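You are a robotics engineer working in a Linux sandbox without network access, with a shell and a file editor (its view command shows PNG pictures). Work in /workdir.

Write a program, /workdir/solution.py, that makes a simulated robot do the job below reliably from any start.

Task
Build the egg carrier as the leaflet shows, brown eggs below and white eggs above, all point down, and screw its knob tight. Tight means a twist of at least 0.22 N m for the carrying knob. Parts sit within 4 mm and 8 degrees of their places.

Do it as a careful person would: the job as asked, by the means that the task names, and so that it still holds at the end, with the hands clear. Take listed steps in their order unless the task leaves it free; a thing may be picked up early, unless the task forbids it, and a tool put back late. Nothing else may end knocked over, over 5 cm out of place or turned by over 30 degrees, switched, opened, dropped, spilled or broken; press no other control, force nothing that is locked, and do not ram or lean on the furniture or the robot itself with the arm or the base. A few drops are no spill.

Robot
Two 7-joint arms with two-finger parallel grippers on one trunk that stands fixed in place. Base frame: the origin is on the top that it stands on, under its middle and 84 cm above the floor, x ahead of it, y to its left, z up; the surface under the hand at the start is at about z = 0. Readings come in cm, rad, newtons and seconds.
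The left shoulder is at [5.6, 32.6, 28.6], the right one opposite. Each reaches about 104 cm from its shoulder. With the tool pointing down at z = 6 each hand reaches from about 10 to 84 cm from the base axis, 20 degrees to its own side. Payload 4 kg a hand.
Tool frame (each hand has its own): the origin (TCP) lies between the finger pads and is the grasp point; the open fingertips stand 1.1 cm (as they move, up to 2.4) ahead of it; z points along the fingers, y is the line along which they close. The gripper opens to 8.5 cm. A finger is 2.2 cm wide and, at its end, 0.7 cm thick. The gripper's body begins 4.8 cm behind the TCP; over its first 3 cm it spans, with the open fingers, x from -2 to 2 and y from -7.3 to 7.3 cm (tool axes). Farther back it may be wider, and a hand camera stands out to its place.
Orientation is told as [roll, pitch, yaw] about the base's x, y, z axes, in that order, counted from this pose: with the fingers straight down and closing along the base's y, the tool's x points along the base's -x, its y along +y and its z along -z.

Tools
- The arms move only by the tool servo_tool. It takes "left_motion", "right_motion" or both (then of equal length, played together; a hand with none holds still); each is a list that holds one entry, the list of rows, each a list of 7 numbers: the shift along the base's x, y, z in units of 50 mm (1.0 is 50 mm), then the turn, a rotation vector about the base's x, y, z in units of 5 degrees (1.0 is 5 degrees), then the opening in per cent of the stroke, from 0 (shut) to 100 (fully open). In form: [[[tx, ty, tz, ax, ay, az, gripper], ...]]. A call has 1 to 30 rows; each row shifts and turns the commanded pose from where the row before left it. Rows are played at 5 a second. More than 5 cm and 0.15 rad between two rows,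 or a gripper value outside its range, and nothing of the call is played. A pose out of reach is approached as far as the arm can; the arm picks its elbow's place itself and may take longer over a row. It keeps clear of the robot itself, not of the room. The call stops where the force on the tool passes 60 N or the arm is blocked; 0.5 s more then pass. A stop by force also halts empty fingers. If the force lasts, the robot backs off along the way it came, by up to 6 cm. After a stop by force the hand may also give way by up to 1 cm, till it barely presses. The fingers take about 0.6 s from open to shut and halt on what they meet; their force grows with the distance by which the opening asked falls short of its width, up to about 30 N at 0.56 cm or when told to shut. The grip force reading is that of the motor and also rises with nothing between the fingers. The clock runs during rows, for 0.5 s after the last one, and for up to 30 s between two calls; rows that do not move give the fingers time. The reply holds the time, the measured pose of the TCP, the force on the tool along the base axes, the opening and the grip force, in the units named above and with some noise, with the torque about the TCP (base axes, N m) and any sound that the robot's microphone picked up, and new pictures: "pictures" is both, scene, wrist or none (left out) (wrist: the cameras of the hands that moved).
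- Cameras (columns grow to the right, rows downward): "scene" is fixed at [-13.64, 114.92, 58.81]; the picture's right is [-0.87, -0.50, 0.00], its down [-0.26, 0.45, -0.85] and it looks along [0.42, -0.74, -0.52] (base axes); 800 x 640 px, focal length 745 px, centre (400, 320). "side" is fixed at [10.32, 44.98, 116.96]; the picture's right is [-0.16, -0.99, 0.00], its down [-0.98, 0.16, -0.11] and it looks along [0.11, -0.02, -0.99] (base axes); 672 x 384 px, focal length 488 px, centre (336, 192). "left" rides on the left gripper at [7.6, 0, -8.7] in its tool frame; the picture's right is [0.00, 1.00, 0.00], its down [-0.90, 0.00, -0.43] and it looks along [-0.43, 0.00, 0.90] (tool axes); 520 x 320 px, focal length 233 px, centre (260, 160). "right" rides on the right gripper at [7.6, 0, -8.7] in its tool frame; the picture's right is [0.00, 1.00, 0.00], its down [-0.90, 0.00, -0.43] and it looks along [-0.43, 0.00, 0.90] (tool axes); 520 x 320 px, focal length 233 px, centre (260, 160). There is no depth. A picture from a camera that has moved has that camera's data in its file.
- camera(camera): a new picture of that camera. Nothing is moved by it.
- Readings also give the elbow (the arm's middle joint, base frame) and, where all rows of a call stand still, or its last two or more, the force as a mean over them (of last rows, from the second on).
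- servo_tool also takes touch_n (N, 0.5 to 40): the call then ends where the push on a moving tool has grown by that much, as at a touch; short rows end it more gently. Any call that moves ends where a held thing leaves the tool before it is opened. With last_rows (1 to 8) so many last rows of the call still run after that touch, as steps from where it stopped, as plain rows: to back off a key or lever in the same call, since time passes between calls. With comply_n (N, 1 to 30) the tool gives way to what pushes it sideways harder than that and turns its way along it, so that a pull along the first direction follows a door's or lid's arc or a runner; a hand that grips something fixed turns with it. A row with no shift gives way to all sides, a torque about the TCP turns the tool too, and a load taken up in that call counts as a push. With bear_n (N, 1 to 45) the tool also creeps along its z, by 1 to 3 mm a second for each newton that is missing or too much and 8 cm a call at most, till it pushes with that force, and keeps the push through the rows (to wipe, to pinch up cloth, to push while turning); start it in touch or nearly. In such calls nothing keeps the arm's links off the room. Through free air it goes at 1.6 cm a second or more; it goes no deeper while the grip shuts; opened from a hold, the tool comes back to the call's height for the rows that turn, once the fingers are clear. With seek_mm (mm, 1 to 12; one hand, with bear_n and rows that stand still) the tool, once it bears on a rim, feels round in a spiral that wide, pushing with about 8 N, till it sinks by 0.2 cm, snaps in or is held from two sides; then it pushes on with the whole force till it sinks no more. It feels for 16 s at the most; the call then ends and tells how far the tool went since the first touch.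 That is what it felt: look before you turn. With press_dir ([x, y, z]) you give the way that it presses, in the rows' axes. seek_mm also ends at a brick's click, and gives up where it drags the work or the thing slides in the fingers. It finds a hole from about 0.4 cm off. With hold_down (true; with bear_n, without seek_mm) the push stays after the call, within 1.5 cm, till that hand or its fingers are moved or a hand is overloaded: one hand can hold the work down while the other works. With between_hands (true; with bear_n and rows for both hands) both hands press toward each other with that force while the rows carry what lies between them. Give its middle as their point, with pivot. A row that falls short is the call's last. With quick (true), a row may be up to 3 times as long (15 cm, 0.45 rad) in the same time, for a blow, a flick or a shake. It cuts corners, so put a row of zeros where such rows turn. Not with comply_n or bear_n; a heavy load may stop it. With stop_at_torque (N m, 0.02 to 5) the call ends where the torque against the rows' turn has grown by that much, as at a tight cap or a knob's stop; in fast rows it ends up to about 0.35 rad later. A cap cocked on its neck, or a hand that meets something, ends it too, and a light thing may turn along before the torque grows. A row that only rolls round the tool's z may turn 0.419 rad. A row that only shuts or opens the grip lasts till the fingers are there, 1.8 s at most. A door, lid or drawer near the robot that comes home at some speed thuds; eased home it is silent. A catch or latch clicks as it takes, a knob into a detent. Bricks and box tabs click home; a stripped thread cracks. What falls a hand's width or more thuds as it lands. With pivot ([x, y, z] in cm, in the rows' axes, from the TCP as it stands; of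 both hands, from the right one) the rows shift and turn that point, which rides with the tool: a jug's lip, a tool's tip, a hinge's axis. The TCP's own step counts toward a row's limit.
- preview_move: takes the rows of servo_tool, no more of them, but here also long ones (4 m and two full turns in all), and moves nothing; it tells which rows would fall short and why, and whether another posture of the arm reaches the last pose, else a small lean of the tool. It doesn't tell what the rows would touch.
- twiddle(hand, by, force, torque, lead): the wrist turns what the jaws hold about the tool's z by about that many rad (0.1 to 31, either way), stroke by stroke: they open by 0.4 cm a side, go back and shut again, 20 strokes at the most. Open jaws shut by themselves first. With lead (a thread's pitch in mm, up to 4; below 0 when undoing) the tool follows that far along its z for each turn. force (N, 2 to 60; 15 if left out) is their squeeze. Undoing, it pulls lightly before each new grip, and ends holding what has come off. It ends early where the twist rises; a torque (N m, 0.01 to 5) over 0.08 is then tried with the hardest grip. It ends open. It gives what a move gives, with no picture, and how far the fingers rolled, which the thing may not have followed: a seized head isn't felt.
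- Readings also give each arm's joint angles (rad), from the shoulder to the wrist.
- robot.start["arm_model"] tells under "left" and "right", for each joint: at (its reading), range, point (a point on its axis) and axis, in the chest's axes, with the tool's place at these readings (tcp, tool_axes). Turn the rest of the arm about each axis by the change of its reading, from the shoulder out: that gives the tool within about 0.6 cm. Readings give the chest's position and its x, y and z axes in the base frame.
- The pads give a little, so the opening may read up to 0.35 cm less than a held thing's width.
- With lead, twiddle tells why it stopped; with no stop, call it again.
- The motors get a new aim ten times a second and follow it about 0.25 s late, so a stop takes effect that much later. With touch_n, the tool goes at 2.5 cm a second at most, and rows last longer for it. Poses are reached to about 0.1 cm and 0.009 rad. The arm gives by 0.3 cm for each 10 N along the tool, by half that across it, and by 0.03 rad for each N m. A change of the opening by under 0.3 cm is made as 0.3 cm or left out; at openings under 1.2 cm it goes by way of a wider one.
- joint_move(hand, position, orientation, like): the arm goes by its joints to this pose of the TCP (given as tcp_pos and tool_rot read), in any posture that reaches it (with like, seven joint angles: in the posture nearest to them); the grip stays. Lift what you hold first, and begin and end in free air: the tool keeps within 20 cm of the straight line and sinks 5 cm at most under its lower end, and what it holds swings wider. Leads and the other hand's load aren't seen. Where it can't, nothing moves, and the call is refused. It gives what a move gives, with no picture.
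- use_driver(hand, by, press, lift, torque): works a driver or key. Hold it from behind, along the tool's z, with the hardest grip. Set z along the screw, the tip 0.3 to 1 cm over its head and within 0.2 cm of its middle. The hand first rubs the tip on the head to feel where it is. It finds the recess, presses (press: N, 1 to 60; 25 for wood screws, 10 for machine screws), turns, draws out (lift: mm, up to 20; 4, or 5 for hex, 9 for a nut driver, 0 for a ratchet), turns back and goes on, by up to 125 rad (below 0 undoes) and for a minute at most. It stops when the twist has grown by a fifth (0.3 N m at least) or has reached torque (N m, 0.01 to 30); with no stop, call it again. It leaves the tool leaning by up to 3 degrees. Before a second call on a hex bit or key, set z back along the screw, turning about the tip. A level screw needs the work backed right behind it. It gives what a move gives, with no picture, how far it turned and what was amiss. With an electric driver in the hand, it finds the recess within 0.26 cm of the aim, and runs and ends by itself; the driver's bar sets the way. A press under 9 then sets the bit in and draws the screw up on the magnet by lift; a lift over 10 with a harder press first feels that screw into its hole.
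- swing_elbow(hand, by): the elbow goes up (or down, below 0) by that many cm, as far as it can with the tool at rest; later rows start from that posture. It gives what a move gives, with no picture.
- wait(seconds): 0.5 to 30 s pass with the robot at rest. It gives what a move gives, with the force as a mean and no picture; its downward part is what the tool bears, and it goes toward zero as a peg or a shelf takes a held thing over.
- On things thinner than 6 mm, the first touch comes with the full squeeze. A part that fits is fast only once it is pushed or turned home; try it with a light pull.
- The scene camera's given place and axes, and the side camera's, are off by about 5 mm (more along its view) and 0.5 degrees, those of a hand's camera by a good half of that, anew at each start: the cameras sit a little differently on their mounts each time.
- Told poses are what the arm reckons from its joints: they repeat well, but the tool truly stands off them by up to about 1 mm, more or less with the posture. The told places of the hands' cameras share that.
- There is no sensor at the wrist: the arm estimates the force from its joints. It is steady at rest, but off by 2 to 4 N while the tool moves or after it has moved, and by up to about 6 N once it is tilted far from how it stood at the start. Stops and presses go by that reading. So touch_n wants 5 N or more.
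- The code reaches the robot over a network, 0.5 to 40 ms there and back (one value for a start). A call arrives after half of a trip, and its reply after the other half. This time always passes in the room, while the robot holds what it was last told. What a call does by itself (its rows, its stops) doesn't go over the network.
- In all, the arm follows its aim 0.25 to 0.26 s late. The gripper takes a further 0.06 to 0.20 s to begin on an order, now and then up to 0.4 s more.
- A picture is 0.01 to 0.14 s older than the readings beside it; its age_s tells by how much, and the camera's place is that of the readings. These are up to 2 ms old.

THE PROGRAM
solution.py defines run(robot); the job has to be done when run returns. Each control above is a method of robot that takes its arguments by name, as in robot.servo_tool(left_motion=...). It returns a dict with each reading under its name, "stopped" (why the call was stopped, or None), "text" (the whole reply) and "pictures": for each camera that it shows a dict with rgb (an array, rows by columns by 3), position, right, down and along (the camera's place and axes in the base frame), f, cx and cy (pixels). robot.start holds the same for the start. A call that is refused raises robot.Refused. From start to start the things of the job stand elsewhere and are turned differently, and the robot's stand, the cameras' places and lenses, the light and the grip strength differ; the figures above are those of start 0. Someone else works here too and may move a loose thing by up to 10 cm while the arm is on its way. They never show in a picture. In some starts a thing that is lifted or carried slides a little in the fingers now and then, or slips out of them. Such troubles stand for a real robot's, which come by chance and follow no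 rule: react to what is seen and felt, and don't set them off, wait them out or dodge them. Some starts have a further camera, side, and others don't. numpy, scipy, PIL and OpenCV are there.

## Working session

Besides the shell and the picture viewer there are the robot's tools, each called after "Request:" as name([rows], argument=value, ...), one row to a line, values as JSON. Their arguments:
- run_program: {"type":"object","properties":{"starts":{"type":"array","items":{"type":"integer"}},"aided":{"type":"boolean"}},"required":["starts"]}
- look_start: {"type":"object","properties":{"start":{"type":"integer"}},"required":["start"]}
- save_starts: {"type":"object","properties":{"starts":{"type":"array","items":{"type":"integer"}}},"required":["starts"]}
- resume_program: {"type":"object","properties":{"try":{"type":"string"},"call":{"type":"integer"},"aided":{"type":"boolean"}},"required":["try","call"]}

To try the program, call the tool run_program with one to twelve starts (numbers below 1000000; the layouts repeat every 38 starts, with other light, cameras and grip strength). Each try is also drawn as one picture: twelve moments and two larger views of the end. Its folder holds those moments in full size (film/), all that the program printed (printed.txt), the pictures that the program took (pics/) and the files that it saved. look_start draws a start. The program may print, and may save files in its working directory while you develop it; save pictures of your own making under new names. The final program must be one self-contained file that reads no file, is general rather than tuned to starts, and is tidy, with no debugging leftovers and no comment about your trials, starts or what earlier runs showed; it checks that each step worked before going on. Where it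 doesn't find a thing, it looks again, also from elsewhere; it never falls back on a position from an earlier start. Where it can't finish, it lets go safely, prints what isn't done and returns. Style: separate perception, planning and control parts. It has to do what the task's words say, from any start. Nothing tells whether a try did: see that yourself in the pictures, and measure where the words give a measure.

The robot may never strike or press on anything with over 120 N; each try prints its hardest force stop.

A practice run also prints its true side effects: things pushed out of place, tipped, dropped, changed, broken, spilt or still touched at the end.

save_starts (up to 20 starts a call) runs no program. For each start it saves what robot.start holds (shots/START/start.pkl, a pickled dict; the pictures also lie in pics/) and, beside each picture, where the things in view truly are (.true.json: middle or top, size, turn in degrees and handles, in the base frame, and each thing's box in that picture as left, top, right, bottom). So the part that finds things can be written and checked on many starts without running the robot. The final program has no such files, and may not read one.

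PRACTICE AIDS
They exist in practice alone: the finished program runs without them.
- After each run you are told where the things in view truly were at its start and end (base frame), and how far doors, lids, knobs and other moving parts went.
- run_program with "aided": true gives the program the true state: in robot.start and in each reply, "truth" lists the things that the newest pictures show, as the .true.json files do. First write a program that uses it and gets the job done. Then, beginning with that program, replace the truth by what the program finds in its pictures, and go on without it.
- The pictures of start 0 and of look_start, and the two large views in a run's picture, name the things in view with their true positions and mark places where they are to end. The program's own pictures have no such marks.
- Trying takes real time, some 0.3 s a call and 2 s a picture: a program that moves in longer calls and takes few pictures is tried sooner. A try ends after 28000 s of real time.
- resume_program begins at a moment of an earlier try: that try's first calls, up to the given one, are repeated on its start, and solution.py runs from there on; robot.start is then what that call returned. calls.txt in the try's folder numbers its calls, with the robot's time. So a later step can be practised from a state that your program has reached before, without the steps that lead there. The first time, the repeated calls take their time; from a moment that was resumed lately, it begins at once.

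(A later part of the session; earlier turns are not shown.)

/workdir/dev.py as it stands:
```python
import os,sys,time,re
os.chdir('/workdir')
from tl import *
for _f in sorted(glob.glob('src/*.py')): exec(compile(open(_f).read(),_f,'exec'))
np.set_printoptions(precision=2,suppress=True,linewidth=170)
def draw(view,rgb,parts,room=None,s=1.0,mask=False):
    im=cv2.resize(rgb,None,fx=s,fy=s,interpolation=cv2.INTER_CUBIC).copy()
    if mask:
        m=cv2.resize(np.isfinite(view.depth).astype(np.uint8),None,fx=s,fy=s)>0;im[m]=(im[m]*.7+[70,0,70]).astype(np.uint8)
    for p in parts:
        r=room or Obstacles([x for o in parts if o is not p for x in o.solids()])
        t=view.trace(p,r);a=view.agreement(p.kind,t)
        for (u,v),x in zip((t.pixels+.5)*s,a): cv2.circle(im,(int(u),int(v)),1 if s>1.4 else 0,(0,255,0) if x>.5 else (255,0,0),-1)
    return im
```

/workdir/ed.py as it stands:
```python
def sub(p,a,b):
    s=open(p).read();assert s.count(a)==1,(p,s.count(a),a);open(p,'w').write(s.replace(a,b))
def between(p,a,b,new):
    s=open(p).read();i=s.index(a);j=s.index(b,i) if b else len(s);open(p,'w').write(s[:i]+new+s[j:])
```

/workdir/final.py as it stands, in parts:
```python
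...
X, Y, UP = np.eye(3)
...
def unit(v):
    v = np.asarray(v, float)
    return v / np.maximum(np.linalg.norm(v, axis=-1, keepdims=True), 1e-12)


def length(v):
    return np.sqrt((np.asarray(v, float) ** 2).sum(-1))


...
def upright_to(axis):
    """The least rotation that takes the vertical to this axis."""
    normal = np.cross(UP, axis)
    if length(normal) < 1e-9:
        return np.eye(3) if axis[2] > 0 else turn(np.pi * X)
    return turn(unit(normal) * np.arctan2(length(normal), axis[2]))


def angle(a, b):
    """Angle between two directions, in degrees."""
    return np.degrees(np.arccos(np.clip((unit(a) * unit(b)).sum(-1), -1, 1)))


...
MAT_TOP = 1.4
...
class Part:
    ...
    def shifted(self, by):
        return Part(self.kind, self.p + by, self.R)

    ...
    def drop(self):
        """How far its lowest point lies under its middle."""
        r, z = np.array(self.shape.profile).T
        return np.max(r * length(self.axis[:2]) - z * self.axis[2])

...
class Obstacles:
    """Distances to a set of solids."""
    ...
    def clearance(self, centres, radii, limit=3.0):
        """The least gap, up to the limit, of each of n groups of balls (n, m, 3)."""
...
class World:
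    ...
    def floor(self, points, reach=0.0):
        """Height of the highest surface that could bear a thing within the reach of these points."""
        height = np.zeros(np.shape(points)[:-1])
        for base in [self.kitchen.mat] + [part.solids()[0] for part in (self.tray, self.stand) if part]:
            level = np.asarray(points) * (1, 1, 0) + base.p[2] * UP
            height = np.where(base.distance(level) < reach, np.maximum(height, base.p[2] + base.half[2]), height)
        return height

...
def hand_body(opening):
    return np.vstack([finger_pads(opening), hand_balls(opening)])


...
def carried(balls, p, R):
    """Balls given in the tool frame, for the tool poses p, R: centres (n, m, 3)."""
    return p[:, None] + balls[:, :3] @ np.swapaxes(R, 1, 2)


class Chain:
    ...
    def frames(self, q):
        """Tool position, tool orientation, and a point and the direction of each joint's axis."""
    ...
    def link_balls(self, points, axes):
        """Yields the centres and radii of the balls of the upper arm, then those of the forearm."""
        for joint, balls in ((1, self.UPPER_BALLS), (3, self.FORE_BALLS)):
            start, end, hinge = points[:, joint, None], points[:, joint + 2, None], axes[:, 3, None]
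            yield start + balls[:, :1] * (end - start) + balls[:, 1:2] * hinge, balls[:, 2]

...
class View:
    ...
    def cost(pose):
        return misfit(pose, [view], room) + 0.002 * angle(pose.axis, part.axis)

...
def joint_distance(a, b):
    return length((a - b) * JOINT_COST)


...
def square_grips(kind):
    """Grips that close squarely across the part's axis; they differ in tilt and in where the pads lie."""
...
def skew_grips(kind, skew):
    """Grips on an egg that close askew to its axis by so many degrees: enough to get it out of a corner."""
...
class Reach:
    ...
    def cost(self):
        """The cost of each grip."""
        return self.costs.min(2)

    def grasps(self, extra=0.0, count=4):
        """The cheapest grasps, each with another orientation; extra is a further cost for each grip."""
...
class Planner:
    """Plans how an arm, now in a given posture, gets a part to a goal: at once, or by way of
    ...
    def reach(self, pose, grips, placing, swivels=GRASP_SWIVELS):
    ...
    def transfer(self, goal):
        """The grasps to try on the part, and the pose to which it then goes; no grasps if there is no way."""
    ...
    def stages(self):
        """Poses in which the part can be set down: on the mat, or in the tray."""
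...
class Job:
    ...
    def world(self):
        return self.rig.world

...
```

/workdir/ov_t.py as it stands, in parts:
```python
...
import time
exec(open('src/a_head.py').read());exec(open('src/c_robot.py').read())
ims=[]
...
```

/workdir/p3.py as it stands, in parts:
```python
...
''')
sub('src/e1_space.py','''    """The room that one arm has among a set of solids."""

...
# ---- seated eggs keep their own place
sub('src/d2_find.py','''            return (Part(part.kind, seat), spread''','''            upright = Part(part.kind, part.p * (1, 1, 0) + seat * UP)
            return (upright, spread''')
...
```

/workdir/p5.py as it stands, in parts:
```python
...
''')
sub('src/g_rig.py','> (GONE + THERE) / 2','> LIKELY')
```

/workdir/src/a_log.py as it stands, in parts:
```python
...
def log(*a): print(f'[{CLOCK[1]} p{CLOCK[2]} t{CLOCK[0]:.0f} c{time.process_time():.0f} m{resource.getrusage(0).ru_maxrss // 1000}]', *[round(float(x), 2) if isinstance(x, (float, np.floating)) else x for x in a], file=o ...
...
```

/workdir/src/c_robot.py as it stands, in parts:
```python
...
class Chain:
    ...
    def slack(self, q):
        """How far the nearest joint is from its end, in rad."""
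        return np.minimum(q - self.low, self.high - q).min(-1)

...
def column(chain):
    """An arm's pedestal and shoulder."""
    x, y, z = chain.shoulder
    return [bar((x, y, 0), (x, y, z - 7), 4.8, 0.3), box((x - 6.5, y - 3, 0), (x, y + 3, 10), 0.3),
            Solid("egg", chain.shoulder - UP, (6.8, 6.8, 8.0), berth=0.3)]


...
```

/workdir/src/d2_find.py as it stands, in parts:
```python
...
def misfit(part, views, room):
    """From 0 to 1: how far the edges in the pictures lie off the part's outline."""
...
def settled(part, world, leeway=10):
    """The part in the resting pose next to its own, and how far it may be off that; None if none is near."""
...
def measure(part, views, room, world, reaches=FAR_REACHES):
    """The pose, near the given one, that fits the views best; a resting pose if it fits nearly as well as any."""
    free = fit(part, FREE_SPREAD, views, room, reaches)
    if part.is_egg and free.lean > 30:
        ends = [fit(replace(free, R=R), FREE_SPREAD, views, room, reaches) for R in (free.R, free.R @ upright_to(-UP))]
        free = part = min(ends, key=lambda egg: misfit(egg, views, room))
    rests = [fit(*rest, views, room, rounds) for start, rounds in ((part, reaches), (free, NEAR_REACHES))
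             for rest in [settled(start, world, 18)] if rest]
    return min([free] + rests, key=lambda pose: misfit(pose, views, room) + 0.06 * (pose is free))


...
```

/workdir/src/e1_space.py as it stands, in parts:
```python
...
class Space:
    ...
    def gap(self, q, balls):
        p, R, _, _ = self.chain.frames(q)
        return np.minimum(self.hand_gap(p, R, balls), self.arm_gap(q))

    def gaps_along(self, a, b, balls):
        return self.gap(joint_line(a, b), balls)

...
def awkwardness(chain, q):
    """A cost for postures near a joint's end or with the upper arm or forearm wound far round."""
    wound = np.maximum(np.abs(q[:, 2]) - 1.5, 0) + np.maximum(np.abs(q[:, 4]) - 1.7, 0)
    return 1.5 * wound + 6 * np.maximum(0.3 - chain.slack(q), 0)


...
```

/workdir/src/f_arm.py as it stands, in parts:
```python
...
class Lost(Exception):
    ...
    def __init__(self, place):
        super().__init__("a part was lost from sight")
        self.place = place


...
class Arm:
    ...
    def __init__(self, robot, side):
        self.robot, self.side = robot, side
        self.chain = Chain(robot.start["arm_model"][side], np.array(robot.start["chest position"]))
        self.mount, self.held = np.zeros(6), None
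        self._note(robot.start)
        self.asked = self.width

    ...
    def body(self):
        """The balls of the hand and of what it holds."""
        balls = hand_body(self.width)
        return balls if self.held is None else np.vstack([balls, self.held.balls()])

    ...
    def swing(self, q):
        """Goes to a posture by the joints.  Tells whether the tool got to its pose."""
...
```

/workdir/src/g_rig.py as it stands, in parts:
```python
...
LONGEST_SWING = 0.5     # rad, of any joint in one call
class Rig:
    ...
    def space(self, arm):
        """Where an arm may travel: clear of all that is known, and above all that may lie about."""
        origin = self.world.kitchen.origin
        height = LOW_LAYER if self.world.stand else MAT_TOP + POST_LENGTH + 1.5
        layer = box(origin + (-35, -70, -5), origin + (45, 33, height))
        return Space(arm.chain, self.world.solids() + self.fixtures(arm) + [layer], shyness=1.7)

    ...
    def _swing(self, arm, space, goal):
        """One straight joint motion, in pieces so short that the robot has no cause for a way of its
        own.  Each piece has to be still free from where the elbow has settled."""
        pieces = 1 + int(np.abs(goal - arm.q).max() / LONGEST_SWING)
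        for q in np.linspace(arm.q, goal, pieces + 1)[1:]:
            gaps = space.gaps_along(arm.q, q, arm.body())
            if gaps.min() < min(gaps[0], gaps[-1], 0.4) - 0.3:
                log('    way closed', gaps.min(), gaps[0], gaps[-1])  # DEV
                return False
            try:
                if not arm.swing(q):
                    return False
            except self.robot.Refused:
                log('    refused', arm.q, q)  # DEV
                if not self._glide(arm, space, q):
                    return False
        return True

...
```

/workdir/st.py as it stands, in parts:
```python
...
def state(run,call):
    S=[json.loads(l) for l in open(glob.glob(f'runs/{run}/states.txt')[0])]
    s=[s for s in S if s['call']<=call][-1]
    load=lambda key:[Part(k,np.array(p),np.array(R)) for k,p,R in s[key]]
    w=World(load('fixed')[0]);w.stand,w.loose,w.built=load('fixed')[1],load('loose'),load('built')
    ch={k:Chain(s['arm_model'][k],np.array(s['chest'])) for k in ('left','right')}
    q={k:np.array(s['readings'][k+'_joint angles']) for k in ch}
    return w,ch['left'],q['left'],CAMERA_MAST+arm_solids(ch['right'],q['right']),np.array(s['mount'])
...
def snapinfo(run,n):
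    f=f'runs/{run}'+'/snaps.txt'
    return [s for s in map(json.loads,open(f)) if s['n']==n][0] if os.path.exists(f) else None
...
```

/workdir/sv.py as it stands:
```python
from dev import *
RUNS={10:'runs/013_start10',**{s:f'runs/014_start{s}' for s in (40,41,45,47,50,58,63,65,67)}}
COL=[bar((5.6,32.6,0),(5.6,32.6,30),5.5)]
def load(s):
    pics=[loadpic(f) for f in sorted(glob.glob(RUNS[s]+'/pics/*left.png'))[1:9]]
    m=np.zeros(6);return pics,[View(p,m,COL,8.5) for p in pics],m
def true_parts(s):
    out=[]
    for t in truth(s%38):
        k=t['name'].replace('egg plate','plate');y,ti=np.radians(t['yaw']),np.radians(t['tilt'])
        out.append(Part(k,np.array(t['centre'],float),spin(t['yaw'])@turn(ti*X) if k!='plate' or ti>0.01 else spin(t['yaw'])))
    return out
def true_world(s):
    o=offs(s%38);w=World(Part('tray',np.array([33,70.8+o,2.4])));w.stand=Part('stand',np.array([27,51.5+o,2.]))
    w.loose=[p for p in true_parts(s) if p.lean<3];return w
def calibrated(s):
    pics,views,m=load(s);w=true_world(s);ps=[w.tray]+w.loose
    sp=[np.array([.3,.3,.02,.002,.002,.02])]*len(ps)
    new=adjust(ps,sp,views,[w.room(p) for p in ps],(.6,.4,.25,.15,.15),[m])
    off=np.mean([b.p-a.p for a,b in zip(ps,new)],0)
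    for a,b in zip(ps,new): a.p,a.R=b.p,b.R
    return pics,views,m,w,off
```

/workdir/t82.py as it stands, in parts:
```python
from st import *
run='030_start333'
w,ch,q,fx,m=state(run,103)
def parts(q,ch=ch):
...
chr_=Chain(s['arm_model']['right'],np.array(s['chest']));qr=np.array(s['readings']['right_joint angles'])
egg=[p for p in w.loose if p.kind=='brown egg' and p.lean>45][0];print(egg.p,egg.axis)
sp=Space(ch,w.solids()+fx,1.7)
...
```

```bash
cd /workdir && cat >> t82.py <<'EOF'
print('----')
import sv
snap=snapinfo(run,18);q2=np.array(snap['q'])
for z,lean,pp in ((2.1,None,None),(2.07,84.4,(12.65,28.9))):
    if lean:
        egg.p=np.array([*pp,z]);a=unit(egg.axis*(1,1,0));egg.R=upright_to(a*np.sin(np.radians(lean))+UP*np.cos(np.radians(lean)))
    pl=Planner(w,ch,q2,fx,egg)
    goal=min(pl.stages(),key=lambda s:s.lean)
    gs,t=pl.transfer(goal)
    print(t.p,t.lean,t.axis)
    for g in gs: print(angle(g.R[:,2],-UP).round(),g.q.round(2),g.width,*parts(g.q))
    r=pl.reach(egg,square_grips(egg.kind),False)
    for g in r.grasps(count=8): print('  sq',angle(g.R[:,2],-UP).round(),g.q.round(2),g.width,*parts(g.q))
EOF
python t82.py | sed -n '/----/,$p'
```

```text
----
[35.1   7.07  3.52] 80.0 [0.49 0.85 0.17]
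48.0 [-0.51  1.59 -1.68  2.28  0.67  1.64  1.51] 4.28 p [13.3 28.8 11.3] fold 3.88 (np.int64(4), np.int64(0)) fine 3.2 own [0.44 4.76 1.52] fore [9.] elbow [42. 55. 28.]
56.0 [-0.51  1.65 -1.62  2.2   0.63  1.69  1.55] 4.28 p [13.5 28.8 11.9] fold 4.0 (np.int64(4), np.int64(0)) fine 4.39 own [0.5  4.99 3.16] fore [9.] elbow [42. 54. 26.]
50.0 [-0.31  1.59 -1.67  2.25  0.65  1.7   1.21] 4.28 p [13.  28.5 12. ] fold 4.96 (np.int64(1), np.int64(0)) fine 4.08 own [0.27 4.59 2.7 ] fore [9.] elbow [46. 47. 28.]
43.0 [-0.27  1.53 -1.74  2.33  0.67  1.66  1.13] 4.28 p [12.9 28.5 12.1] fold 4.95 (np.int64(1), np.int64(0)) fine 3.11 own [0.26 4.55 1.25] fore [9.] elbow [46. 45. 31.]
  sq 48.0 [-0.51  1.59 -1.68  2.28  0.67  1.64  1.51] 4.28 p [13.3 28.8 11.3] fold 3.88 (np.int64(4), np.int64(0)) fine 3.2 own [0.44 4.76 1.52] fore [9.] elbow [42. 55. 28.]
  sq 56.0 [-0.51  1.65 -1.62  2.2   0.63  1.69  1.55] 4.28 p [13.5 28.8 11.9] fold 4.0 (np.int64(4), np.int64(0)) fine 4.39 own [0.5  4.99 3.16] fore [9.] elbow [42. 54. 26.]
  sq 50.0 [-0.31  1.59 -1.67  2.25  0.65  1.7   1.21] 4.28 p [13.  28.5 12. ] fold 4.96 (np.int64(1), np.int64(0)) fine 4.08 own [0.27 4.59 2.7 ] fore [9.] elbow [46. 47. 28.]
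  sq 57.0 [-0.35  1.66 -1.61  2.18  0.62  1.73  1.27] 4.28 p [13.1 28.5 11.8] fold 5.04 (np.int64(1), np.int64(0)) fine 5.24 own [0.3  4.67 4.23] fore [9.] elbow [45. 49. 25.]
  sq 43.0 [-0.27  1.53 -1.74  2.33  0.67  1.66  1.13] 4.28 p [12.9 28.5 12.1] fold 4.95 (np.int64(1), np.int64(0)) fine 3.11 own [0.26 4.55 1.25] fore [9.] elbow [46. 45. 31.]
  sq 43.0 [-0.27  1.53 -1.75  2.33  0.67  1.66 -2.01] 4.28 p [12.9 28.5 12.1] fold 4.96 (np.int64(2), np.int64(0)) fine 5.04 own [0.26 4.55 4.14] fore [9.] elbow [46. 45. 31.]
  sq 36.0 [-0.21  1.46 -1.82  2.4   0.68  1.62 -2.1 ] 4.28 p [12.8 28.5 12.2] fold 4.28 (np.int64(5), np.int64(0)) fine 4.57 own [0.28 4.54 2.87] fore [9.] elbow [47. 43. 34.]
[35.1   7.07  3.52] 80.0 [0.49 0.85 0.17]
51.0 [-0.51  1.61 -1.65  2.25  0.66  1.66  1.52] 4.28 p [13.3 28.8 11.3] fold 3.97 (np.int64(4), np.int64(0)) fine 3.63 own [0.45 4.79 2.12] fore [9.] elbow [42. 54. 27.]
52.0 [-0.32  1.62 -1.65  2.23  0.64  1.71  1.23] 4.28 p [13.1 28.4 11.9] fold 4.97 (np.int64(1), np.int64(0)) fine 4.47 own [0.33 4.63 3.25] fore [9.] elbow [46. 47. 27.]
45.0 [-0.28  1.55 -1.72  2.3   0.66  1.67  1.16] 4.28 p [13.  28.4 12.1] fold 4.93 (np.int64(1), np.int64(0)) fine 3.42 own [0.32 4.58 1.76] fore [9.] elbow [46. 46. 30.]
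38.0 [ 0.58  0.45  0.    2.4   0.    0.97 -0.43] 4.28 p [12.8 28.4 12.2] fold 9.35 (np.int64(5), np.int64(0)) fine 9.48 own [0.33 4.55 3.32] fore [9.] elbow [22. 23. 66.]
  sq 51.0 [-0.51  1.61 -1.65  2.25  0.66  1.66  1.52] 4.28 p [13.3 28.8 11.3] fold 3.97 (np.int64(4), np.int64(0)) fine 3.63 own [0.45 4.79 2.12] fore [9.] elbow [42. 54. 27.]
  sq 52.0 [-0.32  1.62 -1.65  2.23  0.64  1.71  1.23] 4.28 p [13.1 28.4 11.9] fold 4.97 (np.int64(1), np.int64(0)) fine 4.47 own [0.33 4.63 3.25] fore [9.] elbow [46. 47. 27.]
  sq 58.0 [-0.49  1.41 -1.36  2.17  0.56  1.53  1.86] 4.28 p [13.5 28.7 11.8] fold 5.36 (np.int64(4), np.int64(0)) fine 5.58 own [0.55 5.05 3.79] fore [9.] elbow [42. 54. 36.]
  sq 45.0 [-0.28  1.55 -1.72  2.3   0.66  1.67  1.16] 4.28 p [13.  28.4 12.1] fold 4.93 (np.int64(1), np.int64(0)) fine 3.42 own [0.32 4.58 1.76] fore [9.] elbow [46. 46. 30.]
  sq 43.0 [-0.5   1.53 -1.74  2.33  0.67  1.61 -1.67] 4.28 p [13.3 28.8 12.1] fold 6.07 (np.int64(5), np.int64(0)) fine 5.81 own [0.5  4.91 3.94] fore [9.] elbow [42. 54. 31.]
  sq 59.0 [-0.34  1.43 -1.34  2.16  0.56  1.57  1.58] 4.28 p [13.2 28.5 11.8] fold 6.71 (np.int64(4), np.int64(0)) fine 6.42 own [0.38 4.72 4.8 ] fore [9.] elbow [45. 48. 35.]
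  sq 38.0 [ 0.58  0.45  0.    2.4   0.    0.97 -0.43] 4.28 p [12.8 28.4 12.2] fold 9.35 (np.int64(5), np.int64(0)) fine 9.48 own [0.33 4.55 3.32] fore [9.] elbow [22. 23. 66.]
  sq 45.0 [-0.28  1.55 -1.72  2.3   0.66  1.67 -1.98] 4.28 p [13.  28.4 12.1] fold 4.94 (np.int64(2), np.int64(0)) fine 5.08 own [0.32 4.58 4.62] fore [9.] elbow [46. 46. 30.]
```

```bash
cd /workdir && cat > t83.py <<'EOF'
from st import *
import st,sys
G=Planner.__init__.__globals__
run='030_start333'
w,ch,q,fx,m=state(run,103)
def own(q,op):
    p,R,points,axes=ch.frames(np.array(q)[None]);b=hand_body(op)
    c=carried(b,p,R)[0];d=length((c-ch.shoulder)[:,:2])-b[:,3]-4.8
    return d.min().round(2),b[d.argmin()].round(1)
for name,qq,op in [('ref',[-0.48,1.61,-1.66,2.25,0.66,1.66,1.53],2.74),('ok',[-0.45,1.44,-1.52,2.24,0.62,1.56,1.68],2.74),('at134',[-0.49,1.58,-1.63,2.25,0.66,1.64,1.56],2.74),('at134 open',[-0.49,1.58,-1.63,2.25,0.66,1.64,1.56],5.26),('grip ok',[-0.5,1.78,-1.54,2.24,0.89,1.7,1.52],5.26),('ref',[-0.47,1.48,-1.79,2.4,0.71,1.56,-1.72],2.83),('ref',[-0.29,1.63,-1.63,2.22,0.64,1.73,1.25],2.83),('there',[-0.29,1.66,-1.67,2.21,0.64,1.75,1.18],2.83),('140a',[-0.48,1.62,-1.7,2.25,0.67,1.69,1.49],4.1)]:
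    print(name,own(qq,op))
egg=[p for p in w.loose if p.kind=='brown egg' and p.lean>45][0]
egg.p=np.array([12.6,28.8,2.1])
old=G['column']
for berth in (0.3,0.6,0.8,1.0,1.2):
    def column(chain):
        c=old(chain);c[0]=replace(c[0],berth=berth);return c
    G['column']=column
    pl=Planner(w,ch,q,fx,egg)
    for skew in range(0,46,15):
        g=skew_grips(egg.kind,skew) if skew else square_grips(egg.kind)
        r=pl.reach(egg,g,False);print(berth,skew,np.isfinite(r.cost).sum(),r.cost.min().round(2),[(angle(gr.R[:,2],-UP).round(),gr.q.round(2),own(gr.q,gr.opening)[0]) for gr in r.grasps(count=1)])
EOF
python t83.py; grep -A14 "refused \[-0.3   1.54" runs/026_start295/log.txt | cut -c1-200
```

```text
ref (np.float64(0.87), array([1.1, 2.1, 2.4, 0. ]))
ok (np.float64(1.05), array([1.1, 2.1, 2.4, 0. ]))
at134 (np.float64(0.9), array([1.1, 2.1, 2.4, 0. ]))
at134 open (np.float64(1.15), array([1.1, 2.6, 2.1, 0. ]))
grip ok (np.float64(1.69), array([1.1, 2.6, 2.1, 0. ]))
ref (np.float64(0.78), array([-1.1, -2.2,  2.4,  0. ]))
ref (np.float64(0.61), array([1.1, 2.2, 2.4, 0. ]))
there (np.float64(0.86), array([1.1, 2.2, 2.4, 0. ]))
140a (np.float64(1.53), array([1.1, 2. , 2.3, 0. ]))
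0.3 0 26 2.87 [(np.float64(48.0), array([ 1.07,  0.96,  1.17,  2.33, -0.5 ,  1.32, -2.27]), np.float64(0.93))]
0.3 15 5 2.96 [(np.float64(53.0), array([ 0.94,  0.78,  0.64,  2.26, -0.27,  1.18, -2.66]), np.float64(1.62))]
0.3 30 5 3.18 [(np.float64(53.0), array([ 1.14,  0.78,  0.64,  2.27, -0.23,  1.16, -2.63]), np.float64(1.49))]
0.3 45 6 3.6 [(np.float64(52.0), array([ 1.34,  0.77,  0.65,  2.28, -0.18,  1.13, -2.59]), np.float64(1.01))]
0.6 0 12 3.42 [(np.float64(56.0), array([ 1.01,  1.03,  1.09,  2.25, -0.46,  1.41, -2.3 ]), np.float64(1.01))]
0.6 15 5 2.96 [(np.float64(53.0), array([ 0.94,  0.78,  0.64,  2.26, -0.27,  1.18, -2.66]), np.float64(1.62))]
0.6 30 5 3.18 [(np.float64(53.0), array([ 1.14,  0.78,  0.64,  2.27, -0.23,  1.16, -2.63]), np.float64(1.49))]
0.6 45 4 4.18 [(np.float64(52.0), array([ 1.34,  0.77,  0.65,  2.28, -0.18,  1.13, -2.59]), np.float64(1.01))]
0.8 0 1 4.87 [(np.float64(57.0), array([ 1.15,  1.05,  1.07,  2.23, -0.44,  1.41, -2.6 ]), np.float64(1.06))]
0.8 15 5 2.96 [(np.float64(53.0), array([ 0.94,  0.78,  0.64,  2.26, -0.27,  1.18, -2.66]), np.float64(1.62))]
0.8 30 5 3.18 [(np.float64(53.0), array([ 1.14,  0.78,  0.64,  2.27, -0.23,  1.16, -2.63]), np.float64(1.49))]
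0.8 45 0 inf []
1.0 0 0 inf []
1.0 15 5 2.96 [(np.float64(53.0), array([ 0.94,  0.78,  0.64,  2.26, -0.27,  1.18, -2.66]), np.float64(1.62))]
1.0 30 5 3.3 [(np.float64(53.0), array([ 1.14,  0.78,  0.64,  2.27, -0.23,  1.16, -2.63]), np.float64(1.49))]
1.0 45 0 inf []
1.2 0 0 inf []
1.2 15 5 3.32 [(np.float64(53.0), array([ 0.94,  0.78,  0.64,  2.26, -0.27,  1.18, -2.66]), np.float64(1.62))]
1.2 30 5 3.49 [(np.float64(53.0), array([ 1.14,  0.78,  0.64,  2.26, -0.23,  1.17, -2.63]), np.float64(1.76))]
1.2 45 0 inf []
[122 p18 t249 c53]     refused [-0.3   1.54 -1.61  2.16  0.65  1.67  0.95] [-0.29  1.63 -1.63  2.22  0.64  1.73  1.25]
[123 p18 t253 c53]     arm [13.19 28.15 11.7 ] [ 0.14 -0.26  0.03] F [0.9, -2.5, -0.3] T [ 0.29  0.01 -0.32] w 2.83 | None 
[123 p18 t253 c53]   no way 2 [-0.29  1.66 -1.67  2.21  0.64  1.75  1.18] [-0.29  1.63 -1.63  2.22  0.64  1.73  1.25]
[124 p18 t254 c53]     refused [-0.27  1.64 -1.64  2.18  0.65  1.73  1.21] [-0.29  1.63 -1.63  2.22  0.64  1.73  1.25]
[126 p19 t256 c53]   locate brown egg [12.6  28.77  2.12] lean 83.0 (err [ 0.   -0.03  0.02] true 85) moved [-0.01 -0.05  0.01] presence 0.79
[129 p20 t262 c53]   locate brown egg [12.63 28.79  2.11] lean 83.2 (err [ 0.03 -0.01  0.01] true 85) moved [ 0.02 -0.02 -0.  ] presence 0.82
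[130 p20 t263 c53]   gripped 4.23 tool lean 53.54 q [-0.3   1.77 -1.43  2.19  0.89  1.69  1.33]
[137 p20 t281 c59]     refused [ 1.06  0.11 -1.55  2.17  0.51  1.23 -0.74] [ 1.13 -0.4  -1.36  2.11  0.46  1.33 -1.04]
[145 p21 t303 c59]   in hand brown egg [35.01  6.8  10.3 ] lean 81.9 (err [ 0.01  0.   -0.3 ] true 96) slid [-0.32  0.06  0.04] [ 4.4  -1.67  0.77] presence 0.9 misfit 0.16 0.47
[145 p21 t303 c59]   hover tool lean 54.93 q [ 1.26  0.89  0.02  1.62  0.66  1.41 -2.69]
[149 p21 t310 c62] == PLACE plate [27.02 31.45  5.74]
[149 p21 t310 c63]   options [4.54]
[149 p21 t310 c63]   take plate [20.75  2.25  2.49] lean 0.2 yaw 49.0 (err [ 0.05 -0.05 -0.01] true 0 yaw 49.0) 4 to goal
[157 p22 t328 c64]   locate plate [20.7   2.27  2.51] lean 0.1 yaw 48.9 (err [-0.   -0.03  0.01] true 0 yaw 49.0) moved [-0.06  0.02  0.02] presence 0.86
[160 p23 t333 c64]   locate plate [20.71  2.26  2.54] lean 0.1 yaw 48.9 (err [ 0.01 -0.04  0.04] true 0 yaw 49.0) moved [-0.03  0.    0.04] presence 0.82
```

```bash
cd /workdir && grep -B6 -A8 "forearm leant" runs/030_start333/log.txt | cut -c1-250; python - <<'EOF'
import json
for l in open('/workdir/runs/030_start333/moves.txt'):
    m=json.loads(l)
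    if 1550<m['t']<1572: print(m['call'],[round(x,2) for x in m['a']],[round(x,2) for x in m['b']],[round(x,2) for x in m['got']],round(m['dt'],1),m['held'],m['stopped'])
EOF
grep -c "" runs/030_start333/log.txt; grep "SLIPPED\|heard" runs/030_start333/log.txt | cut -c1-150
```

```text
[824 p136 t1522 c253 m361]   on post plate [27.13 31.64  5.56] lean 0.2 yaw 31.1 (err [ 0.13  0.04 -0.14] true 0 yaw 31.0) misfits [0.3  0.85 0.88]
[824 p136 t1522 c253 m361]   hover tool lean 67.49 q [-1.41  0.96 -0.56  2.01 -0.26  1.24  2.59]
[827 p136 t1529 c253 m361]   turned -1.05 got -1.05
[830 p137 t1531 c253 m361]   built brown egg [27.1  36.96  6.02] lean 2.6 (err [0.1  0.06 0.02] true 4) off [ 0.02  0.08 -0.06] presence 0.91 1
[830 p137 t1531 c253 m361] == PLACE brown egg [27.07 26.28  6.08]
[843 p138 t1565 c255 m361]   !!PRESS hardest press of base, trunk or arm so far: 52 N
[843 p138 t1565 c255 m361]   !!TEXT the left forearm leant on something, up to 56 N
[843 p138 t1565 c255 m361]     arm [20.57 45.87 58.22] [-5.86 -2.04  6.41] F [-0.2, 2.6, -1.0] T [0.   0.07 0.28] w 4.75 | stopped (left hand): the arm was blocked (forearm on something outside); the commanded pose is now the measured one 
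[843 p138 t1565 c255 m361]   no way 2 [1.61 0.45 1.94 1.57 0.75 1.91 0.33] [-1.14 -0.53 -1.46  1.75 -0.27  1.54  1.31]
[887 p145 t1642 c261 m361]   slid tray [33.44 51.    2.41] by [0.04 0.1  0.  ] presence 0.8
[887 p145 t1642 c265 m361] doubt white egg [ 20.4  -19.32   4.11] lean 24.1 0.33
[906 p148 t1677 c267 m361] doubt brown egg [29.72 -1.59  3.64] lean 60.5 0.28
[921 p151 t1699 c268 m361] found None [] missing ['white egg', 'brown egg']
[967 p159 t1780 c275 m361]   slid tray [33.45 50.99  2.41] by [ 0.   -0.01  0.  ] presence 0.8
[967 p159 t1780 c283 m361] found None [] missing ['white egg', 'brown egg']
841 [-1.4, -0.37, -0.61, 1.47, 0.53, 1.73, -0.07] [-1.42, -0.76, -0.57, 1.45, 0.73, 1.8, 0.35] [2.08, 0.63, 2.53, 1.49, 0.95, 2.01, 0.14] 9.5 None None
842 [2.08, 0.63, 2.53, 1.49, 0.95, 2.01, 0.14] [1.68, 0.49, 2.03, 1.52, 0.8, 1.95, 0.28] [1.65, 0.5, 2.04, 1.51, 0.79, 1.94, 0.3] 2.0 None None
843 [1.65, 0.5, 2.04, 1.51, 0.79, 1.94, 0.3] [1.27, 0.34, 1.53, 1.55, 0.65, 1.89, 0.43] [1.61, 0.45, 1.94, 1.57, 0.75, 1.91, 0.33] 2.1 None stopped (left hand): the arm was blocked (forearm on something outside); the commanded pose is now the measured one
844 [1.61, 0.45, 1.94, 1.57, 0.75, 1.91, 0.33] [1.9, 0.55, 2.06, 1.73, 0.74, 1.86, 0.56] [1.89, 0.56, 2.06, 1.73, 0.73, 1.84, 0.57] 1.9 None None
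845 [1.89, 0.56, 2.06, 1.73, 0.73, 1.84, 0.57] [1.95, 0.6, 1.82, 1.77, 0.46, 1.74, 0.77] [1.95, 0.59, 1.79, 1.77, 0.47, 1.75, 0.75] 1.5 None None
846 [1.95, 0.59, 1.79, 1.77, 0.47, 1.75, 0.75] [1.8, 0.37, 1.43, 1.8, 0.43, 1.79, 0.7] [1.8, 0.4, 1.48, 1.8, 0.42, 1.77, 0.74] 1.5 None None
847 [1.8, 0.4, 1.48, 1.8, 0.42, 1.77, 0.74] [1.64, 0.15, 1.08, 1.83, 0.39, 1.83, 0.65] [1.58, 0.14, 1.0, 1.83, 0.4, 1.84, 0.63] 2.0 None None
200
[135 p19 t280 c81 m361]   !!TEXT the left upper arm leant on something, up to 45 N heard: crash, crash
[149 p20 t310 c86 m361]   !!TEXT heard: crash
[150 p20 t311 c86 m361]   SLIPPED [28.65 -3.51 22.91] 3.64
[580 p93 t1089 c191 m361]   SLIPPED [24.79 50.36 13.12] 3.6
```

```bash
cd /workdir && cat odd.sh; for s in 306 330 325 331 336 341 307 311 314; do ./odd.sh 030_start$s 170 16 | grep -v "taken as seen"; done
```

```text
#!/bin/bash
# odd.sh RUNPREFIX: unusual log lines
for d in runs/$1*; do echo "## $d $(tail -1 $d/log.txt | cut -c1-24)"; grep -E '!!|STRAY|FAULT|taken as|TURN BACK|LOST|SLIPPED|MISSED|GONE|no way|no grasp|aside|way closed|refused|doubt|found|missing \[.+\]' $d/log.txt | cut -c1-${2:-150} | head -${3:-12}; done
## runs/030_start306 [862 p139 t1702 c212 m42
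[64 p10 t112 c58 m222] doubt long spacer [47.05 12.66  3.5 ] lean 0.0 0.53
[95 p13 t199 c65 m222] doubt short spacer [ 41.85 -11.08   2.4 ] lean 90.0 (err [ 0.45  0.02 -0.  ] true 0) 0.51
[447 p73 t793 c121 m424]   SLIPPED [41.63 35.29 11.6 ] 3.59
[447 p73 t793 c121 m424]   LOST [41.63 35.29 11.6 ]
[470 p76 t831 c124 m424] found 13.0 ['white egg [41.86 34.8   4.64] lean 0.1 (err [-0.04 -0.    0.04] true 2)'] missing []
[506 p82 t890 c129 m424]     refused [ 1.44  0.27  1.77  2.36  0.07  0.94 -0.15] [ 1.49 -0.16  1.71  2.31  0.14  0.99  0.32]
[616 p99 t1093 c153 m424]   SLIPPED [58.51 43.4   8.28] 4.68
[616 p99 t1093 c153 m424]   LOST [58.51 43.4   8.28]
[635 p102 t1122 c154 m424] found 13.0 ['white egg [61.4  43.81  2.16] lean 72.2 (err [-0.1   0.01  0.06] true 75)'] missing []
## runs/030_start330 [594 p109 t1203 c141 m38
[93 p13 t198 c67 m381]   !!TEXT the left tool went since the first touch: [-0.16, 0.05, -7.92]
## runs/030_start325 [654 p122 t1317 c163 m36
[381 p72 t664 c113 m362]   SLIPPED [41.37 90.75 13.37] 3.57
[381 p72 t664 c113 m362]   LOST [41.37 90.75 13.37]
[406 p75 t707 c115 m362] found 13.0 ['white egg [41.71 91.09  4.62] lean 0.1 (err [-0.09  0.09  0.02] true 4)'] missing []
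[506 p94 t875 c132 m362]   SLIPPED [33.68 22.39 13.65] 0.0
[506 p94 t875 c132 m362]   LOST [33.68 22.39 13.65]
[523 p97 t904 c135 m362] found 13.0 ['long spacer [33.64 23.03  3.48] lean 0.1'] missing []
[558 p104 t968 c146 m362]   SLIPPED [41.67 70.7  11.52] 0.0
[558 p104 t968 c146 m362]   LOST [41.67 70.7  11.52]
[578 p107 t1001 c150 m362] found 13.0 ['lid [41.45 71.45  2.51] lean 0.1 yaw 29.3'] missing []
## runs/030_start331 [678 p125 t1334 c164 m35
[116 p21 t234 c76 m359]   LOST [ 7.45 80.05  2.85]
[128 p24 t252 c78 m359] found 13.0 ['brown egg [ 7.37 80.47  2.2 ] lean 115.7 (err [ 0.17 -0.13 -0.1 ] true 113)'] missing []
[649 p118 t1109 c161 m359]   !!TEXT the left tool went since the first touch: [-0.08, 0.23, -0.61]
## runs/030_start336 [599 p115 t1200 c162 m36
## runs/030_start341 [686 p129 t1334 c173 m35
[513 p98 t877 c146 m359]   SLIPPED [42.38 76.59 11.65] 3.55
[513 p98 t877 c146 m359]   LOST [42.38 76.59 11.65]
[528 p101 t899 c147 m359] found 13.0 ['white egg [42.47 76.53  4.58] lean 0.0 (err [ 0.17 -0.07 -0.02] true 1)'] missing []
## runs/030_start307 [744 p131 t1445 c172 m36
[77 p12 t162 c71 m363]   MISSED 3.33
[77 p12 t162 c71 m363]   LOST [39.17 57.59  2.4 ]
[92 p15 t184 c73 m363] found 13.0 ['short spacer [32.47 54.66  2.39] lean 0.0 (err [ 0.07 -0.04 -0.01] true 0)'] missing []
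[612 p109 t1043 c157 m363]   aside lid [27.58 24.6   2.55] lean 0.5 yaw 30.2
## runs/030_start311 [699 p125 t1408 c167 m37
## runs/030_start314 [854 p155 t1632 c230 m39
[56 p10 t93 c56 m219] doubt short spacer [16.11 16.78  1.  ] lean 90.0 (err [ 0.21  0.08 -0.  ] true 90) 0.53
[170 p34 t345 c114 m391]   SLIPPED [28.2  17.77 12.18] 3.48
[170 p34 t345 c114 m391]   LOST [28.2  17.77 12.18]
[186 p37 t367 c116 m391] found 13.0 ['brown egg [32.59 16.93  3.68] lean 111.4 (err [ 0.09 -0.07 -0.02] true 109)'] missing []
[478 p88 t842 c169 m391]   SLIPPED [36.05 51.27 13.35] 3.55
[478 p88 t842 c169 m391]   LOST [36.05 51.27 13.35]
[495 p91 t869 c171 m391] found 13.0 ['white egg [36.18 50.7   4.71] lean 12.7 (err [ 0.08 -0.    0.01] true 10)'] missing []
[759 p136 t1313 c220 m391]   SLIPPED [22.97 -5.15 12.58] 0.0
[759 p136 t1313 c220 m391]   LOST [22.97 -5.15 12.58]
[778 p139 t1342 c222 m391] doubt knob [32.2  -8.75  3.05] lean 75.9 0.45
[791 p142 t1362 c224 m391] found 13.0 ['knob [32.22 -8.67  2.91] lean 63.4'] missing []
```

```bash
cd /workdir && cat > t84.py <<'EOF'
from st import *
run='030_start333'
w,ch,q,fx,m=state(run,830)
print(w.kitchen.origin, ch.shoulder)
for qq in ([1.65,0.5,2.04,1.51,0.79,1.94,0.3],[1.61,0.45,1.94,1.57,0.75,1.91,0.33],[1.27,0.34,1.53,1.55,0.65,1.89,0.43],[2.08,0.63,2.53,1.49,0.95,2.01,0.14],[-1.42,-0.76,-0.57,1.45,0.73,1.8,0.35],[-1.4,-0.37,-0.61,1.47,0.53,1.73,-0.07]):
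    p,R,pts,ax=ch.frames(np.array(qq))
    (u,ur),(f,fr)=ch.link_balls(pts,ax)
    print(qq,'elbow',pts[0,3].round(1),'wrist',pts[0,5].round(1),'tcp',p[0].round(1),[Obstacles([s]).clearance(f,fr,20.0)[0].round(1) for s in w.kitchen.walls], Obstacles(fx).clearance(u,ur,20.).round(1),Obstacles(fx).clearance(f,fr,20.).round(1))
EOF
python t84.py; grep -h "leant on" runs/02[4-9]*/log.txt runs/030*/log.txt | cut -c1-120
```

```text
[27.4 31.6  0. ] [ 6.01 33.01 28.58]
[1.65, 0.5, 2.04, 1.51, 0.79, 1.94, 0.3] elbow [ 5.8 12.3 65.2] wrist [34.9 21.1 73.4] tcp [18.6 44.6 61.6] [np.float64(-1.1), np.float64(0.7), np.float64(20.0), np.float64(20.0), np.float64(20.0)] [11.9] [19.4]
[1.61, 0.45, 1.94, 1.57, 0.75, 1.91, 0.33] elbow [ 6.7 14.1 66.2] wrist [36.6 22.6 70.9] tcp [20.7 45.9 58.1] [np.float64(-2.8), np.float64(-0.9), np.float64(20.0), np.float64(20.0), np.float64(20.0)] [13.8] [20.]
[1.27, 0.34, 1.53, 1.55, 0.65, 1.89, 0.43] elbow [11.5 19.4 68. ] wrist [42.  26.7 68. ] tcp [26.5 48.1 51.8] [np.float64(-8.2), np.float64(-2.1), np.float64(18.3), np.float64(20.0), np.float64(20.0)] [20.] [20.]
[2.08, 0.63, 2.53, 1.49, 0.95, 2.01, 0.14] elbow [-4.7 10.3 62.4] wrist [20.7 17.8 79.3] tcp [ 4.8 41.5 67.3] [np.float64(13.4), np.float64(14.9), np.float64(20.0), np.float64(20.0), np.float64(20.0)] [2.3] [8.8]
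[-1.42, -0.76, -0.57, 1.45, 0.73, 1.8, 0.35] elbow [ 1.   4.2 58.8] wrist [20.6 17.6 79.4] tcp [ 4.8 41.5 67.6] [np.float64(13.5), np.float64(15.0), np.float64(20.0), np.float64(20.0), np.float64(20.0)] [2.8] [9.5]
[-1.4, -0.37, -0.61, 1.47, 0.53, 1.73, -0.07] elbow [ 2.7 17.8 67.7] wrist [24.7 36.7 79.7] tcp [13.8 55.1 57.4] [np.float64(9.1), np.float64(16.4), np.float64(20.0), np.float64(20.0), np.float64(20.0)] [13.6] [20.]
[728 p122 t1224 c130]   !!TEXT the left upper arm leant on something, up to 69 N
[729 p122 t1286 c130]   !!TEXT the left upper arm leant on something, up to 58 N
[731 p122 t1368 c130]   !!TEXT the left upper arm leant on something, up to 68 N
[732 p122 t1420 c130]   !!TEXT the left upper arm leant on something, up to 44 N
[103 p18 t213 c50]   !!TEXT the left upper arm leant on something, up to 66 N
[104 p18 t215 c51]   !!TEXT the left forearm leant on something, up to 39 N
[105 p18 t217 c51]   !!TEXT the left forearm leant on something, up to 12 N
[549 p99 t1058 c163]   !!TEXT the left upper arm leant on something, up to 10 N
[551 p100 t1060 c163]   !!TEXT the left upper arm leant on something, up to 11 N
[135 p19 t280 c81 m361]   !!TEXT the left upper arm leant on something, up to 45 N heard: crash, crash
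[843 p138 t1565 c255 m361]   !!TEXT the left forearm leant on something, up to 56 N
```

View /workdir/start0/pics/000_side.png

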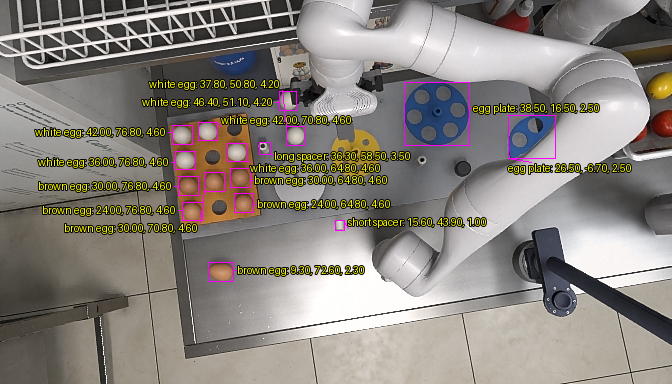

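```bash
cd /workdir && cat > t85.py <<'EOF'
from st import *
D=[]
for f in glob.glob('runs/02[5-9]*/moves.txt')+glob.glob('runs/030*/moves.txt'):
    for l in open(f):
        m=json.loads(l);d=joint_distance(np.array(m['b']),np.array(m['got']))
        D.append((d,f[5:17],m['call'],np.round(m['a'],2),np.round(m['b'],2),np.round(m['got'],2),round(m['dt'],1),m['held'],bool(m['stopped'])))
D.sort(key=lambda d:-d[0]);print(len(D),np.percentile([d[0] for d in D],[50,90,99,99.9]))
for d in D[:22]: print(round(d[0],2),*d[1:])
print()
D.sort(key=lambda d:-d[6])
print(sum(d[6]>4.5 for d in D))
EOF
python t85.py
```

```text
17262 [0.03 0.08 0.19 0.39]
4.51 030_start333 841 [-1.4  -0.37 -0.61  1.47  0.53  1.73 -0.06] [-1.42 -0.76 -0.57  1.45  0.73  1.8   0.35] [2.08 0.63 2.53 1.48 0.96 2.01 0.14] 9.5 None False
1.11 025_start235 196 [ 1.53 -1.21  0.61  1.76  0.37  1.64 -1.94] [ 1.73 -1.31  0.32  1.66  0.16  1.61 -1.78] [ 1.01 -0.81  1.02  1.68 -0.48  1.81 -0.72] 4.2 brown egg False
0.94 025_start230 675 [ 1.57 -1.6   1.36  1.83  0.71  1.23 -2.22] [ 1.08 -1.83  1.17  1.52  0.47  1.49 -1.97] [ 1.07 -1.26  2.    1.52 -0.26  1.44 -1.21] 3.9 lid False
0.86 026_start278 106 [-0.26 -0.    0.66  2.24 -0.08  1.26 -0.22] [-1.04  0.02  0.11  2.16 -0.48  1.51 -0.35] [-0.38  0.    0.78  2.18 -0.48  1.52 -0.33] 2.6 short spacer False
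0.69 028_start324 172 [ 1.1  -0.91  0.9   1.76  0.27  1.42 -1.84] [ 1.56 -1.08  0.46  1.81 -0.03  1.29 -1.47] [ 1.04 -0.81  0.72  1.82 -0.52  1.48 -0.82] 4.4 brown egg False
0.64 026_start278 105 [-0.13 -0.01  0.54  2.31  0.32  1.01 -0.1 ] [-0.75  0.01  0.16  2.23 -0.08  1.26 -0.22] [-0.26 -0.    0.66  2.24 -0.08  1.26 -0.22] 2.3 short spacer False
0.6 026_start302 553 [-0.03 -0.    0.37  2.13 -0.3   0.98 -0.4 ] [ 0.33 -0.    0.94  2.   -0.21  1.27 -0.31] [-0.13  0.01  0.47  1.98 -0.22  1.27 -0.31] 2.1 long spacer False
0.53 026_start295 103 [ 0.8   1.3  -2.    2.19  0.25  1.39  2.  ] [ 0.69  1.67 -1.97  2.25  0.1   1.16  1.82] [ 0.62  1.26 -1.62  2.24 -0.18  1.24  2.39] 3.0 None True
0.52 030_start314 254 [ 0.5   0.01  0.47  2.38 -0.31  0.56 -0.19] [ 1.13 -0.02  0.61  2.42 -0.35  0.67 -0.12] [ 0.72 -0.01  0.21  2.41 -0.37  0.67 -0.11] 2.3 brown egg False
0.51 030_start317 933 [-0.42 -0.03  0.49  1.69  0.18  1.32 -0.44] [-0.75  0.01  0.    1.77  0.21  1.18 -0.88] [-0.35  0.    0.4   1.78  0.21  1.18 -0.88] 2.0 None False
0.48 030_start333 843 [1.65 0.5  2.04 1.52 0.79 1.94 0.3 ] [1.27 0.34 1.53 1.55 0.65 1.89 0.43] [1.61 0.45 1.94 1.57 0.75 1.91 0.33] 2.1 None True
0.47 026_start295 260 [ 0.55  0.01  0.51  2.39 -0.3   0.55 -0.21] [ 1.13 -0.01  0.61  2.41 -0.35  0.67 -0.12] [ 0.77  0.    0.25  2.4  -0.37  0.67 -0.1 ] 2.2 brown egg False
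0.45 030_start333 849 [ 1.5  -0.06  0.73  1.86  0.36  1.87  0.61] [1.18 0.01 0.33 1.84 0.36 1.81 0.54] [1.53 0.   0.68 1.84 0.36 1.81 0.55] 1.6 None False
0.44 026_start280 239 [-0.03 -0.   -0.21  2.25  0.13  0.76 -0.36] [-0.21  0.03 -0.7   2.12  0.25  1.05 -0.08] [ 0.13  0.01 -0.36  2.13  0.23  1.04 -0.06] 1.9 None False
0.43 025_start238 253 [-0.03  0.02 -0.22  2.23  0.1   0.81 -0.38] [-0.21  0.02 -0.7   2.12  0.25  1.05 -0.11] [ 0.13  0.02 -0.36  2.12  0.24  1.05 -0.1 ] 2.0 None False
0.43 026_start278 104 [-0.01 -0.02  0.42  2.37  0.72  0.76  0.04] [-0.46  0.    0.21  2.3   0.32  1.01 -0.09] [-0.13 -0.01  0.54  2.31  0.32  1.01 -0.1 ] 1.9 short spacer False
0.42 030_start306 784 [ 1.47 -1.09  0.23  2.06  0.7   1.52 -0.63] [ 1.55 -1.33  0.3   2.09  0.78  1.49 -0.17] [ 1.24 -1.21  0.53  2.1   0.57  1.22  0.18] 3.1 None False
0.39 025_start229 537 [0.67 0.07 0.06 2.17 0.11 1.23 0.31] [ 0.89  0.01  0.45  2.19 -0.12  1.31  0.01] [ 0.58  0.02  0.13  2.18 -0.12  1.31 -0.  ] 1.6 None False
0.39 028_start324 510 [-2.53 -0.18 -0.73  0.46  0.24  1.44 -0.67] [-2.09 -0.18 -0.65  0.94  0.22  1.36 -0.2 ] [-2.39 -0.18 -0.69  0.63  0.21  1.41 -0.51] 1.6 white egg True
0.39 026_start302 554 [-0.13  0.01  0.47  1.98 -0.22  1.27 -0.31] [ 0.46  0.    1.27  1.86 -0.12  1.56 -0.22] [ 0.16  0.01  0.96  1.85 -0.12  1.56 -0.22] 2.6 long spacer False
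0.39 026_start280 536 [-1.8  -1.51 -1.34  1.53 -0.57  1.41  1.91] [-1.65 -1.67 -1.13  1.26 -0.45  1.47  1.97] [-1.6  -1.47 -1.49  1.26 -0.11  1.39  1.7 ] 2.1 lid False
0.39 030_start325 506 [-1.57 -1.06 -1.45  2.13 -0.78  1.16 -0.87] [-1.69 -0.71 -1.55  2.19 -0.62  1.11 -0.89] [-1.57 -1.06 -1.46  2.13 -0.78  1.16 -0.87] 0.6 long spacer True

397
```

```bash
cd /workdir && rm -rf src_bak8 && cp -r src src_bak8 && cat > e1.py <<'EOF'
from ed import *
sub('src/d2_find.py','''        free = part = min(ends, key=lambda egg: misfit(egg, views, room))
''','''        free = part = min(ends, key=lambda egg: misfit(egg, views, room))
    sunk = min(world.floor(free.p, -0.5), MAT_TOP) + free.drop() - free.p[2]
    free = free.shifted(max(sunk, 0) * UP)
''')
sub('src/c_robot.py','''    """An arm's pedestal and shoulder."""''','''    """An arm's pedestal and shoulder.  The robot swings its elbow to keep a finger's width off the pedestal."""''')
sub('src/c_robot.py','(x, y, z - 7), 4.8, 0.3)','(x, y, z - 7), 4.8, 1.2)')
sub('src/e1_space.py','''    """A cost for postures near a joint's end or with the upper arm or forearm wound far round."""
    wound = np.maximum(np.abs(q[:, 2]) - 1.5, 0) + np.maximum(np.abs(q[:, 4]) - 1.7, 0)
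    return 1.5 * wound + 6 * np.maximum(0.3 - chain.slack(q), 0)
''','''    """A cost for postures near a joint's end, with a low elbow, or with the upper arm or forearm wound far round."""
    wound = np.maximum(np.abs(q[:, 2]) - 1.5, 0) + np.maximum(np.abs(q[:, 4]) - 1.7, 0)
    return 1.5 * wound + 6 * np.maximum(0.3 - chain.slack(q), 0) + 6 * np.maximum(np.abs(q[:, 1]) - 1.3, 0)
''')
sub('src/g_rig.py','''        own.  Each piece has to be still free from where the elbow has settled."""
        pieces = 1 + int(np.abs(goal - arm.q).max() / LONGEST_SWING)
        for q in np.linspace(arm.q, goal, pieces + 1)[1:]:
            gaps = space.gaps_along(arm.q, q, arm.body())
            if gaps.min() < min(gaps[0], gaps[-1], 0.4) - 0.3:
                log('    way closed', gaps.min(), gaps[0], gaps[-1])  # DEV
                return False
            try:
                if not arm.swing(q):
                    return False
''','''        own.  Each piece has to be still free from where the elbow has settled, and end in about its posture."""
        pieces = 1 + int(np.abs(goal - arm.q).max() / LONGEST_SWING)
        wanted = min(*space.gap(np.array([arm.q, goal]), arm.body()), 0.4)
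        for q in np.linspace(arm.q, goal, pieces + 1)[1:]:
            gaps = space.gaps_along(arm.q, q, arm.body())
            if gaps.min() < min(gaps[0], wanted) - 0.3:
                log('    way closed', gaps.min(), gaps[0], gaps[-1])  # DEV
                return False
            try:
                if not arm.swing(q) or joint_distance(arm.q, q) > 1.0:
                    return False
''')
EOF
python e1.py && ./mk.sh src/*.py && cat t73.py && grep -n "column(" src/*.py
```

```text
from st import *
import pickle
out={}
for run in sys.argv[2:]:
    S=[json.loads(l) for l in open(glob.glob(f'runs/{run}/states.txt')[0])]
    L=open(f'runs/{run}/log.txt').read()
    for s in S:
        w,ch,q,fx,m=state(run,s['call'])
        mm=re.search(r'\[%d p\d+ [^\]]*\] == PLACE (\D+) \[(.*?)\].*?take (\D+) \[(.*?)\]'%s['call'],L,re.S)
        if not mm: continue
        goal=Part(mm[1],np.array(mm[2].split(),float),spin(HOLES_HEADING));at=np.array(mm[4].split(),float)
        c=[p for p in w.loose if p.kind==goal.kind]
        if not c: continue
        part=min(c,key=lambda p:length(p.p-at))
        if part.lean<15 and part.is_egg and np.random.default_rng(s['call']).random()<.6: continue
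        best=[];log=lambda *a:best.append(a[1][0]) if 'options' in a[0] else None
        Planner.transfer.__globals__['log']=log
        g,t=Planner(w,ch,q,fx,part).transfer(goal);out[run,s['call']]=(part.kind,round(part.lean),best[0],t is goal)
pickle.dump(out,open(sys.argv[1],'wb'))
src/c_robot.py:168:def column(chain):
src/c_robot.py:179:    return column(chain) + [bar(points[1], points[3] + overhang[0], 6.5, 1.5),
src/e1_space.py:27:        self.own = Obstacles(column(chain) + CAMERA_MAST)
src/g_rig.py:89:        room = Obstacles(self.world.solids() + self.fixtures(arm) + column(arm.chain))
```

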